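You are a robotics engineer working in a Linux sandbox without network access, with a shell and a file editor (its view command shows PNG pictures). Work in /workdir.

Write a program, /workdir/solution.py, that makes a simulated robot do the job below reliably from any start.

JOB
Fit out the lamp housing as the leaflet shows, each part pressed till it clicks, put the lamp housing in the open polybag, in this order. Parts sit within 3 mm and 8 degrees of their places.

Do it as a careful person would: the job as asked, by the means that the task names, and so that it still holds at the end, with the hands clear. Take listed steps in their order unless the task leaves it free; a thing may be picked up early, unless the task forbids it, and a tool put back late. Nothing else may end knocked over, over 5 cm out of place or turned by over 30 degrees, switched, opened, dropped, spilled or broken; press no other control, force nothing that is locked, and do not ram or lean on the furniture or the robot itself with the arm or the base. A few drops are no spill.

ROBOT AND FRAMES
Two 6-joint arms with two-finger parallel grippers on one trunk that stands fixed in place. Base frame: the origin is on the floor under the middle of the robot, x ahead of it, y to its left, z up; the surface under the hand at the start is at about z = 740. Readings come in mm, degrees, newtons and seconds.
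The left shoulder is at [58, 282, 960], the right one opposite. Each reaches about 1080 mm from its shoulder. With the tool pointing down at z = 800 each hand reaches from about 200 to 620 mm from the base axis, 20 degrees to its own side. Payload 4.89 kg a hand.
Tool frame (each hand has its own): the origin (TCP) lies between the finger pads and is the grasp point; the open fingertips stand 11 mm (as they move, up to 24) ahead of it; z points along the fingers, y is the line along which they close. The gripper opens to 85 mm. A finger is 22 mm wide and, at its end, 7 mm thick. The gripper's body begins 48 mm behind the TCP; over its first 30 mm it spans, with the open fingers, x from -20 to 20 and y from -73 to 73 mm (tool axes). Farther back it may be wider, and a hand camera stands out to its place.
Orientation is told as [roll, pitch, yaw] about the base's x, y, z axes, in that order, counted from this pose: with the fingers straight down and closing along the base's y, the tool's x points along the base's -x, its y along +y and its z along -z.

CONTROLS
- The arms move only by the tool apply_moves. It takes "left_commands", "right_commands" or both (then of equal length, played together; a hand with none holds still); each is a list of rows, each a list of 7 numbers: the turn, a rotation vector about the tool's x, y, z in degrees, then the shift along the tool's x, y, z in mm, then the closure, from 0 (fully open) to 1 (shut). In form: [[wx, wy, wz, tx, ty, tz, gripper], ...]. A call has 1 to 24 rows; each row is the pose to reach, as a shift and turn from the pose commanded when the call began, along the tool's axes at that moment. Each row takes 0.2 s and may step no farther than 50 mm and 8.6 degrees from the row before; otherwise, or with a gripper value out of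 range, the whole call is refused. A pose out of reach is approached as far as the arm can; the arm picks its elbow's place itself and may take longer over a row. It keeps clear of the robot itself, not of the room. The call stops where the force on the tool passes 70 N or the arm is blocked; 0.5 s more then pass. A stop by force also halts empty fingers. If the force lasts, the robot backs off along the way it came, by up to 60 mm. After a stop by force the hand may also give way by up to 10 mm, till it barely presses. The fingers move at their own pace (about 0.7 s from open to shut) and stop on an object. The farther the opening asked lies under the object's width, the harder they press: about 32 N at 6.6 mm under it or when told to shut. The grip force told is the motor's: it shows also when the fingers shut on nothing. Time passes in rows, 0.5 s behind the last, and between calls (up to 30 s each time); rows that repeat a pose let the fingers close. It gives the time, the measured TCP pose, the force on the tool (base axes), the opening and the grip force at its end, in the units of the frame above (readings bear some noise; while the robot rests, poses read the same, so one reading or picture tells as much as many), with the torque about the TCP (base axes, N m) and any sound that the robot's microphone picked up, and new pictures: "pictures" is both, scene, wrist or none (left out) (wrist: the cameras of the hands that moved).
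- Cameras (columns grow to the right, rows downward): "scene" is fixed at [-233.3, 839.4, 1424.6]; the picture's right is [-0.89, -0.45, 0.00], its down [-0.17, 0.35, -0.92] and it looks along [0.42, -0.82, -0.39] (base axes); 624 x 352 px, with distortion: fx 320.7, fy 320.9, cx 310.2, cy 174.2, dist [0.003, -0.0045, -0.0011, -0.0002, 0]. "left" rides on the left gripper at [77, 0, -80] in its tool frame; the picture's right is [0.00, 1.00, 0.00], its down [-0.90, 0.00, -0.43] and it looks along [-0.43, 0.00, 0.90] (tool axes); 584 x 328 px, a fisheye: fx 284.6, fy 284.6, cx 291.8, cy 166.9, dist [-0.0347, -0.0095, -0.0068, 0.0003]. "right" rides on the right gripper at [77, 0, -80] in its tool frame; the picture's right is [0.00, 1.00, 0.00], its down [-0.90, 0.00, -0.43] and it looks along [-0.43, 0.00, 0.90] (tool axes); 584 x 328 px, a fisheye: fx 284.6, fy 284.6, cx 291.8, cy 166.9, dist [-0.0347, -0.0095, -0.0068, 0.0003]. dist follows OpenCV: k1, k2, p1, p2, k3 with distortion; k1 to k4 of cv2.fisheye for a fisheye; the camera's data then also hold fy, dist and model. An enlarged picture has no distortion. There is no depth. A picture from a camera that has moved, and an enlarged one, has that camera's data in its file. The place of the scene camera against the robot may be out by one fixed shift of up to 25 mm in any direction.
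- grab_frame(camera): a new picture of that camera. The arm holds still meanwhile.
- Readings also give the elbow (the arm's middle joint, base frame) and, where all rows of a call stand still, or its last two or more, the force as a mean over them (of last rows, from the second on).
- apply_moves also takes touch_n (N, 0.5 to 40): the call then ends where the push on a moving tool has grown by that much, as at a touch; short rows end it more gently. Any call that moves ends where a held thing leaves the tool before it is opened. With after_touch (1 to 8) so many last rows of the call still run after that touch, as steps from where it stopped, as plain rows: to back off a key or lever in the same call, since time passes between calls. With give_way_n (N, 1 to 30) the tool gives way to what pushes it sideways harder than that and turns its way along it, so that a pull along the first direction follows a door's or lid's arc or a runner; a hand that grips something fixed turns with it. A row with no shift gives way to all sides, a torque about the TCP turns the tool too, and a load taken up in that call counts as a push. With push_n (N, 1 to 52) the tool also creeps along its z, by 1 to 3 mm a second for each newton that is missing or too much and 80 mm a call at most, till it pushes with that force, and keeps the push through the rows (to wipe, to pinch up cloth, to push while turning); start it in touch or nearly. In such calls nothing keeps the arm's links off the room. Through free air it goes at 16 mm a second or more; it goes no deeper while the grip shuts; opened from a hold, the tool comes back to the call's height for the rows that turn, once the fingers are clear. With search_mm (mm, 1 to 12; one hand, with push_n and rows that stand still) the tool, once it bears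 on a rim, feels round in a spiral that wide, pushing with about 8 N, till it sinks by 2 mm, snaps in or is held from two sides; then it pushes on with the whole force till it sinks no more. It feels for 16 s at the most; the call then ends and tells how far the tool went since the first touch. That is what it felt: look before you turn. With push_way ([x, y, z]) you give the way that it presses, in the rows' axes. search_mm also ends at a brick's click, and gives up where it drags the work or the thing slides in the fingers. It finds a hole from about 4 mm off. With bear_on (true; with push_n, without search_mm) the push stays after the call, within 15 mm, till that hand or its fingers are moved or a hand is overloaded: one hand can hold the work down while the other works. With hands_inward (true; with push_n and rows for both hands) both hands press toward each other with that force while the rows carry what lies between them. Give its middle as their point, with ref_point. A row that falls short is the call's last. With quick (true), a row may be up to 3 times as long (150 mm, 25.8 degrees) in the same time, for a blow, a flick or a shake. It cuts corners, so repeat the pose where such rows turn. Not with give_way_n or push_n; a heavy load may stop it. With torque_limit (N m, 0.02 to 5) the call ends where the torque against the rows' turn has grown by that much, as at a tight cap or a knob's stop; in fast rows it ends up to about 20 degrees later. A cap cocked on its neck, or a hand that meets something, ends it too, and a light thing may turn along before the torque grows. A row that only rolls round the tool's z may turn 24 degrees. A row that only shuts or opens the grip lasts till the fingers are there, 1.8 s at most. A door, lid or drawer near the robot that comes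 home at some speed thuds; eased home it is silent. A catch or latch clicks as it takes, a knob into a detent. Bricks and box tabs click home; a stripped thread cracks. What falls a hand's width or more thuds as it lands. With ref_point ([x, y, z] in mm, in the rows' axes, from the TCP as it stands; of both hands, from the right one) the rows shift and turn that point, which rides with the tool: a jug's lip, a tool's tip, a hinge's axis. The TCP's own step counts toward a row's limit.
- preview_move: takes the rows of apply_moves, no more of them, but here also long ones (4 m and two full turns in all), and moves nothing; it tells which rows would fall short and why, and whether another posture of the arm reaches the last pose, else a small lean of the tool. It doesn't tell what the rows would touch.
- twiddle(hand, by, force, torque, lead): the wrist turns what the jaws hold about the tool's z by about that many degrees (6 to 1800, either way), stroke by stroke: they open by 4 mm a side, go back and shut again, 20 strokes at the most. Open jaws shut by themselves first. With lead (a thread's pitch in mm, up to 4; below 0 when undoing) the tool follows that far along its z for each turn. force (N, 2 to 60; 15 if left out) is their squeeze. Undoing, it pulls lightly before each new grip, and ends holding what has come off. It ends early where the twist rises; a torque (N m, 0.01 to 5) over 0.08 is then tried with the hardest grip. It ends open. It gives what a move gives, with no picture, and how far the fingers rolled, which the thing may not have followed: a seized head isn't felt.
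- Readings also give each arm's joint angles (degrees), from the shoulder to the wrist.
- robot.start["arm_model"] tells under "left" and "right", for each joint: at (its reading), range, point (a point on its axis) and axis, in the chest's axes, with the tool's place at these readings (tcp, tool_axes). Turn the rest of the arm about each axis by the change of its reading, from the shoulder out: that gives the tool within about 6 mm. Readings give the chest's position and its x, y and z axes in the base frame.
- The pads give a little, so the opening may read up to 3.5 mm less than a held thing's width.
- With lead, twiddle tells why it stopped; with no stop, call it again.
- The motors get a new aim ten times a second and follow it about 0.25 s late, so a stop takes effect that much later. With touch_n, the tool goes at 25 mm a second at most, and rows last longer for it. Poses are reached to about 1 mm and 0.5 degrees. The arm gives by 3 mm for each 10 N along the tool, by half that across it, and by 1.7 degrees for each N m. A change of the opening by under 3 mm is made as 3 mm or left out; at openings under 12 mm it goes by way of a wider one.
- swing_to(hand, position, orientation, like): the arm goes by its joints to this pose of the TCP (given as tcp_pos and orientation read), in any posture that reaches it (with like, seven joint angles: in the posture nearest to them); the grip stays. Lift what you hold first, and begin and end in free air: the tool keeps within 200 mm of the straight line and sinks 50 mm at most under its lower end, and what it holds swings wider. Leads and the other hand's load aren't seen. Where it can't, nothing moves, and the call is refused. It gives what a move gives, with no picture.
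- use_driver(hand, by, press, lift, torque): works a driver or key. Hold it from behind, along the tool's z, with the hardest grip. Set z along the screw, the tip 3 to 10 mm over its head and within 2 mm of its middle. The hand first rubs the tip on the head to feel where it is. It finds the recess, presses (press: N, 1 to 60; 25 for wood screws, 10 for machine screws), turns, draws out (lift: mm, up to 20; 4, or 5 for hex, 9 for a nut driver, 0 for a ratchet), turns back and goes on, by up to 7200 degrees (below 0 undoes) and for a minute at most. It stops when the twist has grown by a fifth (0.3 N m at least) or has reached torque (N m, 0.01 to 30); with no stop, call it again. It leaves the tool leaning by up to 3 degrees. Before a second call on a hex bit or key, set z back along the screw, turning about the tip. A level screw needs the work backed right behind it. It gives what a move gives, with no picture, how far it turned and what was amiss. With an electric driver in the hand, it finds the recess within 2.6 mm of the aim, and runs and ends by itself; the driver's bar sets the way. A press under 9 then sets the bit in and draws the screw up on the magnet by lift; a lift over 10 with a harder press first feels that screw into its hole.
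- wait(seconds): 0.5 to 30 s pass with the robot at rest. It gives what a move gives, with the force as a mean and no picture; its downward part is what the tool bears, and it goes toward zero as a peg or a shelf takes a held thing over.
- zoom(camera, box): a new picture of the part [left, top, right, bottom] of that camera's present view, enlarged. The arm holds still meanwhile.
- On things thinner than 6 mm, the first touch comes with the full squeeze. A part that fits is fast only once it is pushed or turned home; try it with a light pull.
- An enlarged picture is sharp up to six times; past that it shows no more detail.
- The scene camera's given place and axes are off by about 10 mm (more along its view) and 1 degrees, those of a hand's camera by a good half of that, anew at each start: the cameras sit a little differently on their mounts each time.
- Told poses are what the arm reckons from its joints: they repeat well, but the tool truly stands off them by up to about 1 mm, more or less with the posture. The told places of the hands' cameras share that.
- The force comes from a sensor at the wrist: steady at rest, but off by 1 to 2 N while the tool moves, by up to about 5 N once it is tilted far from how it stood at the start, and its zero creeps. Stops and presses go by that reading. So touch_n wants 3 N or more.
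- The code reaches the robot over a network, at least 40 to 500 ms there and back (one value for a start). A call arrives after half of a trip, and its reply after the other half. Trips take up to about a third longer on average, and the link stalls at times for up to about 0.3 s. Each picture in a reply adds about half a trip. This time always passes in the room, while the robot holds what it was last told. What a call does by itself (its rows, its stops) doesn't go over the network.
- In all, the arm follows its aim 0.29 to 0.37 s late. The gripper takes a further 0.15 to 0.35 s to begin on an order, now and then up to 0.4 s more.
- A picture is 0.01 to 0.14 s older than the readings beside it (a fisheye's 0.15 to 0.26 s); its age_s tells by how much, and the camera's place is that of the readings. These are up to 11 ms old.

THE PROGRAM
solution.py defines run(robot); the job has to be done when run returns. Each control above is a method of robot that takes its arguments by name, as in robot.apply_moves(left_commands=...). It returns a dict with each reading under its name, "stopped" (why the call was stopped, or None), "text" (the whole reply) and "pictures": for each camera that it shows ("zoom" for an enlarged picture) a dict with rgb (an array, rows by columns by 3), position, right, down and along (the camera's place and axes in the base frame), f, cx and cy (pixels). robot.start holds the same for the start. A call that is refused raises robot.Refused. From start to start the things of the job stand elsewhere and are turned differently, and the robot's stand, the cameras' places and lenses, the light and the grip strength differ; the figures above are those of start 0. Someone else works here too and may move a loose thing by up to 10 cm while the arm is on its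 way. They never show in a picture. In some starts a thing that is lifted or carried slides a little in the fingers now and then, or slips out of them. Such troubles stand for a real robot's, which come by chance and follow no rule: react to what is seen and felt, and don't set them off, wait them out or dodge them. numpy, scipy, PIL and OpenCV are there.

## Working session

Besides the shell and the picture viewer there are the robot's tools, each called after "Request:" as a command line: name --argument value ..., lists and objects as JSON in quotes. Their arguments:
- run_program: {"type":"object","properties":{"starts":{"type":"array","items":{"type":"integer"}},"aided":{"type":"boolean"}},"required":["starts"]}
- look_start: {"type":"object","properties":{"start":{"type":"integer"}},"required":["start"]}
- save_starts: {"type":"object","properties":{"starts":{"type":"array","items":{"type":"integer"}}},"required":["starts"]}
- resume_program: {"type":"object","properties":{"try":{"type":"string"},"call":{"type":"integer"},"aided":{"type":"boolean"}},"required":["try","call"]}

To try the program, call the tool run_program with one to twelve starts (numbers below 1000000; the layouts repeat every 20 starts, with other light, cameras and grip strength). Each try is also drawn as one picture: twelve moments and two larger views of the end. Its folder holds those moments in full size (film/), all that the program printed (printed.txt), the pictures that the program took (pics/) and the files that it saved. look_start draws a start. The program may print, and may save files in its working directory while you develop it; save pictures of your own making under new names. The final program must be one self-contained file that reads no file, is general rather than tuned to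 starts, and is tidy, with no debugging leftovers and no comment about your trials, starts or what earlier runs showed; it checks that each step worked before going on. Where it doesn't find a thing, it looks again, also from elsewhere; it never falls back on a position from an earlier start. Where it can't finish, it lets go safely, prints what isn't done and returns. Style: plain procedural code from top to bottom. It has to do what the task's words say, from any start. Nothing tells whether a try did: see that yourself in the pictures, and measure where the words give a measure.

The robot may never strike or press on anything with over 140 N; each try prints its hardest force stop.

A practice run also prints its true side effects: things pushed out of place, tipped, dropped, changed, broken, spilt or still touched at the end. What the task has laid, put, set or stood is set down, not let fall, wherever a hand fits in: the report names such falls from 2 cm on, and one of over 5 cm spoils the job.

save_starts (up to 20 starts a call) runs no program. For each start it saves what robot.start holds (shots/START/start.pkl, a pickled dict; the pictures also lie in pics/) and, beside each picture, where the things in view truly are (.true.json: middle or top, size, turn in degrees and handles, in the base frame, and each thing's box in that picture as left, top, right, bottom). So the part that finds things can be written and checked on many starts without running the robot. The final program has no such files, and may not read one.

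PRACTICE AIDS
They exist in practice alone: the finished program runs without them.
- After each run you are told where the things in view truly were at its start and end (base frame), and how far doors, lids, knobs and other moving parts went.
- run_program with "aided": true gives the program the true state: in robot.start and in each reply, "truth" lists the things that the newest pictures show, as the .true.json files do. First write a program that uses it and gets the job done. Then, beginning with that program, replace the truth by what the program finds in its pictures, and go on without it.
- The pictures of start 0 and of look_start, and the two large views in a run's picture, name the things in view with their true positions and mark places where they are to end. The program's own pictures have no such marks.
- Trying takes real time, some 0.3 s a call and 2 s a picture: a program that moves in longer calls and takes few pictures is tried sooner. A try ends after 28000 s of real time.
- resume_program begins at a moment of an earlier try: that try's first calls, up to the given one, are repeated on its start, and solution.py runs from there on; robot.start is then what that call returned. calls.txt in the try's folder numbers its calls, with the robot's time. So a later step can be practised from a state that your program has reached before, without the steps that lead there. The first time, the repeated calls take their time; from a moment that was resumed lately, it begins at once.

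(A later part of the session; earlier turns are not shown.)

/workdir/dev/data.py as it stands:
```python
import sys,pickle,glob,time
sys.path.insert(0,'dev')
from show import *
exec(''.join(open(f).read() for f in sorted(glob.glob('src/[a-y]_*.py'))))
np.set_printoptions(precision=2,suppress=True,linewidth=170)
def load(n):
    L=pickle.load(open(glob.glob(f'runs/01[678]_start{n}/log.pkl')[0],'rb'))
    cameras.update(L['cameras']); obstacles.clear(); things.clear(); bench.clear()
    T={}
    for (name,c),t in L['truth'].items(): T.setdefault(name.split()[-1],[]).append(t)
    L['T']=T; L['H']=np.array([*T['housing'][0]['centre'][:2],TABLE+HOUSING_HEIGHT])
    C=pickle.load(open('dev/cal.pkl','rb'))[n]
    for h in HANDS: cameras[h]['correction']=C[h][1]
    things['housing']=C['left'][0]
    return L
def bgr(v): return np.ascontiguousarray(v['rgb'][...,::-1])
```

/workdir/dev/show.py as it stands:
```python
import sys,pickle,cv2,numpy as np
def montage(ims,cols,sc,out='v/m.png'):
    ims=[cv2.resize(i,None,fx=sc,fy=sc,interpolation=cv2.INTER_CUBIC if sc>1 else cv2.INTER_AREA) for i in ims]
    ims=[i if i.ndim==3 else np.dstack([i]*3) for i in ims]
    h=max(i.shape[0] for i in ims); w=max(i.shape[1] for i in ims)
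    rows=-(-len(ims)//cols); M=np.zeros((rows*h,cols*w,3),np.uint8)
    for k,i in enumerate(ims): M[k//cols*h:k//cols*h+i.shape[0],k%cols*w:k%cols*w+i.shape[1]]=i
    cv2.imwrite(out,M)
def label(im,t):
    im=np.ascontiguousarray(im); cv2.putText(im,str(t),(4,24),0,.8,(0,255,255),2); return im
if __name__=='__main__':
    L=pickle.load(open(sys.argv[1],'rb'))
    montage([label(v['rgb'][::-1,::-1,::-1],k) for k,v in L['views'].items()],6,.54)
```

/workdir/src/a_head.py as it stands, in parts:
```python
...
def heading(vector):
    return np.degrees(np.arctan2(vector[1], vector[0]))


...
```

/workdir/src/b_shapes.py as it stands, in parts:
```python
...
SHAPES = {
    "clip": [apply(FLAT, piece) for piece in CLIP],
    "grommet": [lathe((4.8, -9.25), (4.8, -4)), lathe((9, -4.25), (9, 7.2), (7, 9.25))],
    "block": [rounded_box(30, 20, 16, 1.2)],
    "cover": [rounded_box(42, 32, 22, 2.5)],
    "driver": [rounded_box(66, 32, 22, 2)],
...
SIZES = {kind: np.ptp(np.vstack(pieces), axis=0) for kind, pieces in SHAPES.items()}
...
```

View /workdir/start0/pics/000_scene.png

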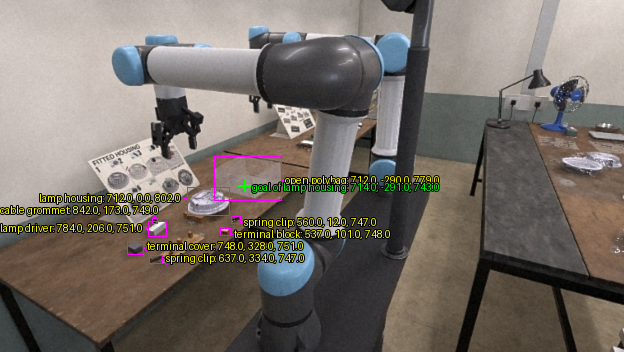

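```bash
cd /workdir && for i in 5 6 7 8 9 10; do echo "--- e$i"; cat dev/e$i.py; done; python3 - <<'E'
import pickle
exec(open('dev/data.py').read())
S=pickle.load(open('dev/state.pkl','rb'))
for n,s in S.items():
    H=s['things']['housing'][:3,3]
    print(n,'H',H[:2].round())
    for k,P,name in s['found']:
        print('    %-8s'%k,(P[:3,3]-[H[0],H[1],740]).round(1),'up in part',P[2,:3].round(2),'yaw %.0f'%heading(P[:3,0]))
    if n>23: break
print(SIZES)
print(np.vstack(SHAPES['clip']).min(0),np.vstack(SHAPES['clip']).max(0))
E
```

```text
--- e5
def run(robot):
    now.update(robot.start)
    move(robot,'right',[520,-400,1150],ori(0,0,0))
    for w in (85,70,55,40,28,16,0):
        jaws(robot,'left',w)
        place(robot,'left',[520,420,772],ori(0,0,0))
        move(robot,'left',[520,420,745],ori(0,0,0),step=1.5,touch_n=4,tag=f'touch {w}')
        now.update(robot.wait(seconds=.5)); brief(now,'left')
        move(robot,'left',[520,420,775],ori(0,0,0),tag='up')
    place(robot,'left',[500,60,950],ori(0,0,0))
    P=np.array([500,60,1000.])
    move(robot,'right',*lookpose(P,330,90,10),hold=2,tag='look')
    for w in (85,20):
        jaws(robot,'left',w)
        place(robot,'left',[500,60,950],ori(0,0,0)); snap(robot,'right',P,200,f'ga{w}')
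        place(robot,'left',[500,60,950],ori(0,0,-90)); snap(robot,'right',P,200,f'gb{w}')
    p,R=pose('left'); snap(robot,'left',p+R@[0,0,15],150,'own')
--- e6
def run(robot):
    now.update(robot.start); h='left'
    move(robot,'right',[450,-500,1150],ori(0,0,0))
    R,t=seeclip(robot,h,[560,12,747])
    F=R@FLAT.T   # flat frame: u,w,h
    u,n=F[:,0],F[:,2]; u=unit(u*[1,1,0]); n=unit(n*[1,1,0])
    z=-UP; x=n if n[0]<0 else -n; G=np.c_[x,np.cross(z,x),z]
    p=t+16.15*u+n*(-3.3-2+11); p[2]=740+1+tip(39)
    jaws(robot,h,50); place(robot,h,p+40*UP,G); place(robot,h,p,G,tag='down')
    jaws(robot,h,0,'shut')
    move(robot,h,p+60*UP,G,tag='lift'); snap(robot,h,p+40*UP,110,'held1')
    T=turn(np.cross(n,UP),50)
    edge=t+16.15*u-3.3*n; edge[2]=740
    spot=np.array([500,230,742.])
    q=spot+T@(p-edge)
    move(robot,h,q+50*UP,T@G); place(robot,h,q+3*UP,T@G)
    move(robot,h,q-3*UP,T@G,step=1.5,touch_n=3,tag='set')
    jaws(robot,h,50,'open',pictures='wrist'); truth('clip')
    move(robot,h,pose(h)[0]+60*UP)
    R,t=seeclip(robot,h,spot); truth('clip')
    pickle.dump((R,t),open('pose.pkl','wb')); print(R.tolist(),t.tolist())
--- e7
def run(robot):
    now.update(robot.start); h='left'
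    R,t=np.array([[-0.21645865396686556, 0.9517169209289453, 0.21767074571559103], [-0.6551420272086271, -0.3069010544524762, 0.6903627068149978], [0.723833251037713, 0.006829728653970305, 0.689941142053936]]),np.array([510.42, 243.28, 744.47])
    a=np.degrees(np.arctan2(R[1,0],R[0,0])); R=turn(UP,a)@turn([0,1,0],-48); t[2]=743.4
    Gc=turn([0,1,0],25)@DOWNWARD      # tool in clip frame, camera on lug side
    corner=np.array([6,0,-10.3]); pc=corner-11*Gc[:,0]-tip(14)*Gc[:,2]
    p,G=t+R@pc,R@Gc
    print('corner z',(t+R@corner)[2])
    jaws(robot,h,26); move(robot,h,p+50*UP,G); place(robot,h,p+10*UP,G); place(robot,h,p,G,tag='down')
    jaws(robot,h,0,'shut')
    p1,G1=pose(h); Rg,tg=G1.T@R,G1.T@(t-p1)
    move(robot,h,p+100*UP,G,tag='lift')
    Rs=turn(UP,90); ts=O+[0,66.8,66.5]
    G=Rs@Rg.T; p=ts-G@tg
    place(robot,h,p+40*UP,G); place(robot,h,p+9*UP,G,tag='above')
    v=camera(snap(robot,h,ts,98,'above'),CAL); p1,G1=pose(h); cv2.imwrite('ov.png',overlay(v,CLIP,G1@Rg,p1+G1@tg))
    for k in range(16):
        r=call(robot,h,[[0,0,0,*(G.T@-UP),1]]*2,tag=f'{8-k}')
        if r['left_wrist_force'][2]>30: break
    snap(robot,h,ts,98,'pressed'); truth('clip')
--- e8
def run(robot):
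    now.update(robot.start); h='left'; grip[h]=1
    G=pose(h)[1]
    for k in range(10):
        r=call(robot,h,[[0,0,0,*(G.T@-UP),1]]*2,tag=f'{k}')
        if r['left_wrist_force'][2]>36 or 'click' in r['text']: break
    snap(robot,h,O+[0,66.8,66.5],98,'pressed'); truth('clip')
--- e9
def press(robot,h,lim=34):
    G=pose(h)[1]; f0=now[h+'_wrist_force'][2]
    move(robot,h,pose(h)[0]-14*UP,step=1.5,touch_n=3,tag='touch')
    for k in range(22):
        r=call(robot,h,[[0,0,0,*(G.T@-UP),1]]*2)
        print('   ',r[h+'_tcp_pos'],r[h+'_wrist_force'],[l for l in r['text'].split('\n') if 'heard' in l] or '')
        if r[h+'_wrist_force'][2]-f0>lim or 'heard' in r['text']: break
def run(robot):
    now.update(robot.start); h='left'; grip[h]=1
    jaws(robot,h,22,'open'); p,G=pose(h); move(robot,h,p-G[:,2]*60)
    for name,c,yaw,w,lift,seat in (('grommet',[842.5,173],0,18,8.5,[0,0,62.3]),('block',[537.3,101],16-90,30,7,[-34,0,69.8]),('cover',[748.4,328],179-90,42,8,[-34,0,69.8]),('driver',[784.4,206],-82+90,66,8,[33,0,69.8])):
        G=ori(0,0,yaw); p=np.array([*c,740+lift+tip(w)])
        move(robot,h,[*pose(h)[0][:2],900]); jaws(robot,h,w+12); move(robot,h,[*c,900],G); place(robot,h,p+25*UP,G); place(robot,h,p,G); jaws(robot,h,0,name)
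        move(robot,h,[*c,900],G)
        G=ori(0,0,0); p=O+seat+UP*(lift+tip(w))
        move(robot,h,[*p[:2],900],G); place(robot,h,p+(22 if name=='cover' else 10)*UP,G)
        print('expect',p)
        if name=='cover': move(robot,h,p+10*UP,G,step=1.5,touch_n=3)
        press(robot,h)
        jaws(robot,h,w+8,'open'); move(robot,h,pose(h)[0]+50*UP); snap(robot,h,O+seat,130,name); truth(name)
--- e10
def run(robot):
    now.update(robot.start); h='left'
    move(robot,h,[450,450,1100],ori(0,0,0)); h='right'
    G=ori(0,0,0); p=np.array([712,-40,815+tip(3)])
    jaws(robot,h,16); move(robot,h,p+80*UP,G); place(robot,h,p+30*UP,G); place(robot,h,p,G,tag='down'); jaws(robot,h,0,'shut')
    for k in (5,10,20,40,80,125): move(robot,h,p+k*UP,G,step=5,hold=2,tag=f'up{k}')
    snap(robot,h,[712,0,900],260,'up'); truth('housing')
    q=p+[0,-290,0]
    move(robot,h,q+125*UP,G,step=20,hold=2,tag='over'); snap(robot,h,[712,-290,900],300,'over');  truth('housing')
    move(robot,h,q-10*UP,G,step=10,hold=2,tag='low')
    move(robot,h,q-40*UP,G,step=1.5,touch_n=4,tag='touch')
    now.update(robot.wait(seconds=1)); brief(now,h)
    jaws(robot,h,16,'open'); move(robot,h,q+150*UP,G,step=20,hold=2,tag='up'); snap(robot,h,[712,-290,780],300,'end'); truth('housing')
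20 H [711.  -0.]
    grommet  [130.1 173.3   9.2] up in part [ 0.09 -0.07  0.99] yaw -3
    driver   [ 71.9 206.   11. ] up in part [-0.  0.  1.] yaw -81
    cover    [ 36.4 328.   11. ] up in part [0. 0. 1.] yaw 179
    clip     [-75.  333.5   5.6] up in part [ 0.07 -0.03 -1.  ] yaw -128
    clip     [-153.1   12.3    6.9] up in part [0. 1. 0.] yaw -111
    block    [-175.2  100.8    8. ] up in part [-0. -0.  1.] yaw 17
21 H [ 762. -100.]
    driver   [176.2 236.8  11. ] up in part [ 0. -0.  1.] yaw 124
    clip     [141.1 422.    6.9] up in part [0. 1. 0.] yaw 65
    grommet  [105.8  41.5   8.8] up in part [0.08 0.01 1.  ] yaw 1
    cover    [108.4 153.2  12. ] up in part [-0.02  0.07  1.  ] yaw 58
    block    [ 71.1 340.6   8. ] up in part [-0.  0.  1.] yaw 47
    clip     [-132.   104.3    6.9] up in part [-0.  1.  0.] yaw -109
22 H [611.  50.]
    grommet  [ 70.7 336.4   9.3] up in part [ 0.09 -0.04  1.  ] yaw -4
    driver   [ 76.9 179.   11. ] up in part [-0.  0.  1.] yaw -91
    clip     [  1.6 153.9   6.9] up in part [-0.  1.  0.] yaw -50
    cover    [-38.7 423.1  11. ] up in part [0. 0. 1.] yaw 172
    block    [-133.4   48.5    8. ] up in part [0. 0. 1.] yaw -176
    clip     [-151.6  176.     6.9] up in part [-0.  1.  0.] yaw -65
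23 H [712.  49.]
    clip     [ 33.7 218.1   6.9] up in part [0. 1. 0.] yaw 180
    cover    [ 38.8 150.1  11. ] up in part [-0.  0.  1.] yaw 38
    driver   [-30.8 391.6  11. ] up in part [0. 0. 1.] yaw 153
    clip     [-117.1  306.9   14.9] up in part [-0.  1. -0.] yaw -123
    grommet  [-137.   361.1    9.3] up in part [0. 0. 1.] yaw 5
    block    [-167.3  138.4    8. ] up in part [-0. -0.  1.] yaw -171
24 H [712.  50.]
    grommet  [181.4 342.2   9.3] up in part [-0.  0.  1.] yaw 6
    cover    [ 13.  360.3  11. ] up in part [-0. -0.  1.] yaw 152
    clip     [-11.4 278.1   6.9] up in part [ 0.  1. -0.] yaw 63
    driver   [  2.1 174.8  11. ] up in part [0. 0. 1.] yaw 151
    clip     [-94.4 259.9  14.7] up in part [0.03 0.96 0.28] yaw -159
    block    [-122.3   74.6    8. ] up in part [0. 0. 1.] yaw 44
{'clip': array([38.84, 13.8 ,  7.87]), 'grommet': array([18. , 18. , 18.5]), 'block': array([30., 20., 16.]), 'cover': array([42., 32., 22.]), 'driver': array([66., 32., 22.])}
[-19.37  -6.9   -4.11] [19.47  6.9   3.76]
```

```bash
cd /workdir && head -17 runs/015_start0/printed.txt | cut -c1-200; python3 - <<'E'
import pickle,glob
s=pickle.load(open(sorted(glob.glob('shots/*/start.pkl'))[0],'rb'))
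print(list(s.keys()))
E
grep -h "heard" -r runs/0*/printed.txt | head -3 | cut -c1-300; ls runs/018_start33; tail -3 runs/018_start33/calls.txt
```

```text
 t 82.7 l [712.8, 93.2, 813.6] [0.4, 25.4, 90.2] F [-0.1, 0.9, 2.4] T [-0.05, 0.02, -0.01] o 13.7 31.9  ['stopped in row 13 (left hand): touch']
(0, 0) [ 0.5 -0.4  0.2] [ 0.4 -0.2 -8.6] 813.6 [-0.1, 0.9, 2.4] [0.4, 25.4, 90.2] False
 t 89.0 l [713.0, 93.3, 813.6] [0.3, 25.4, 90.2] F [0.6, 0.9, 2.9] T [0.0, 0.04, -0.02] o 13.7 32.1  ['stopped in row 13 (left hand): touch']
(0.5, 0) [ 0.5 -0.2 -0.6] [ 0.6 -0.1 -8.6] 813.6 [0.6, 0.9, 2.9] [0.3, 25.4, 90.2] False
 t 95.3 l [713.2, 93.1, 813.5] [0.3, 25.4, 90.2] F [0.1, 0.3, 2.6] T [0.04, 0.01, -0.01] o 13.7 31.7  ['stopped in row 13 (left hand): touch']
(1, 0) [ 0.8 -0.2 -0.5] [ 0.8 -0.3 -8.7] 813.5 [0.1, 0.3, 2.6] [0.3, 25.4, 90.2] False
 t 100.7 l [714.3, 93.6, 817.4] [0.4, 25.4, 90.2] F [-0.5, 1.3, 2.0] T [-0.06, -0.03, 0.02] o 13.7 32.3  ['stopped in row 9 (left hand): touch']
(1.5, 0) [2.1 0.2 0.8] [ 1.9  0.2 -4.8] 817.4 [-0.5, 1.3, 2.0] [0.4, 25.4, 90.2] False
 t 106.3 l [714.8, 93.6, 817.3] [0.3, 25.6, 90.1] F [-0.3, 0.3, 1.6] T [0.03, 0.02, -0.01] o 13.7 31.3  ['stopped in row 9 (left hand): touch']
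(2.2, 0) [2.6 0.3 0.4] [ 2.4  0.2 -4.9] 817.3 [-0.3, 0.3, 1.6] [0.3, 25.6, 90.1] False
 t 111.8 l [712.2, 93.4, 817.0] [0.3, 25.6, 90.1] F [0.4, 0.6, 1.1] T [-0.02, 0.06, -0.04] o 13.7 31.5  ['stopped in row 9 (left hand): touch']
(-0.5, 0) [-0.2  0.   0. ] [-0.2  0.  -5.2] 817.0 [0.4, 0.6, 1.1] [0.3, 25.6, 90.1] False
 t 118.2 l [711.7, 93.6, 813.6] [0.1, 25.9, 90.0] F [-0.3, 0.8, 1.7] T [-0.07, -0.04, 0.03] o 13.7 31.7  ['stopped in row 13 (left hand): touch']
(-1, 0) [-1.4 -0.4 -0.1] [-0.7  0.2 -8.6] 813.6 [-0.3, 0.8, 1.7] [0.1, 25.9, 90.0] False
 t 124.6 l [711.6, 93.6, 813.8] [0.4, 25.5, 90.1] F [0.0, 1.0, 3.2] T [-0.07, 0.04, -0.02] o 13.7 32.0  ['stopped in row 14 (left hand): touch']
(-1.5, 0) [-1.  -0.1  0.6] [-0.8  0.2 -8.4] 813.8 [0.0, 1.0, 3.2] [0.4, 25.5, 90.1] False
 t 130.9 l [711.2, 93.1, 813.6] [0.4, 25.5, 90.1] F [-0.3, 1.0, 3.0] T [-0.1, 0.01, -0.02] o 13.7 32.0  ['stopped in row 13 (left hand): touch']
['stopped', 'text', 'clock', 'left_tcp_pos', 'left_orientation', 'left_wrist_force', 'left_torque', 'left_opening', 'left_finger_force', 'left_joint angles', 'left_elbow', 'right_tcp_pos', 'right_orientation', 'right_wrist_force', 'right_torque', 'right_opening', 'right_finger_force', 'right_joint angles', 'right_elbow', 'chest position', 'chest axes', 'pictures', 'arm_model']
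1 t 98.2 l [712.8, 93.1, 811.7] [0.6, 26.3, 90.1] F [-5.3, 0.7, 18.4] T [-0.3, 0.04, -0.12] o 13.7 31.5  ['heard: snap']
    [713.2, -0.2, 836.2] [-5.2, 3.3, 22.2] ['heard: snap']
    [678.8, -0.2, 840.9] [-2.4, 1.9, 17.6] ['heard: snap']
calls.txt
film
film.png
log.pkl
pics
printed.txt
solution.py
70 129.1 s zoom
71 132.9 s apply_moves
72 133.0 s zoom
```

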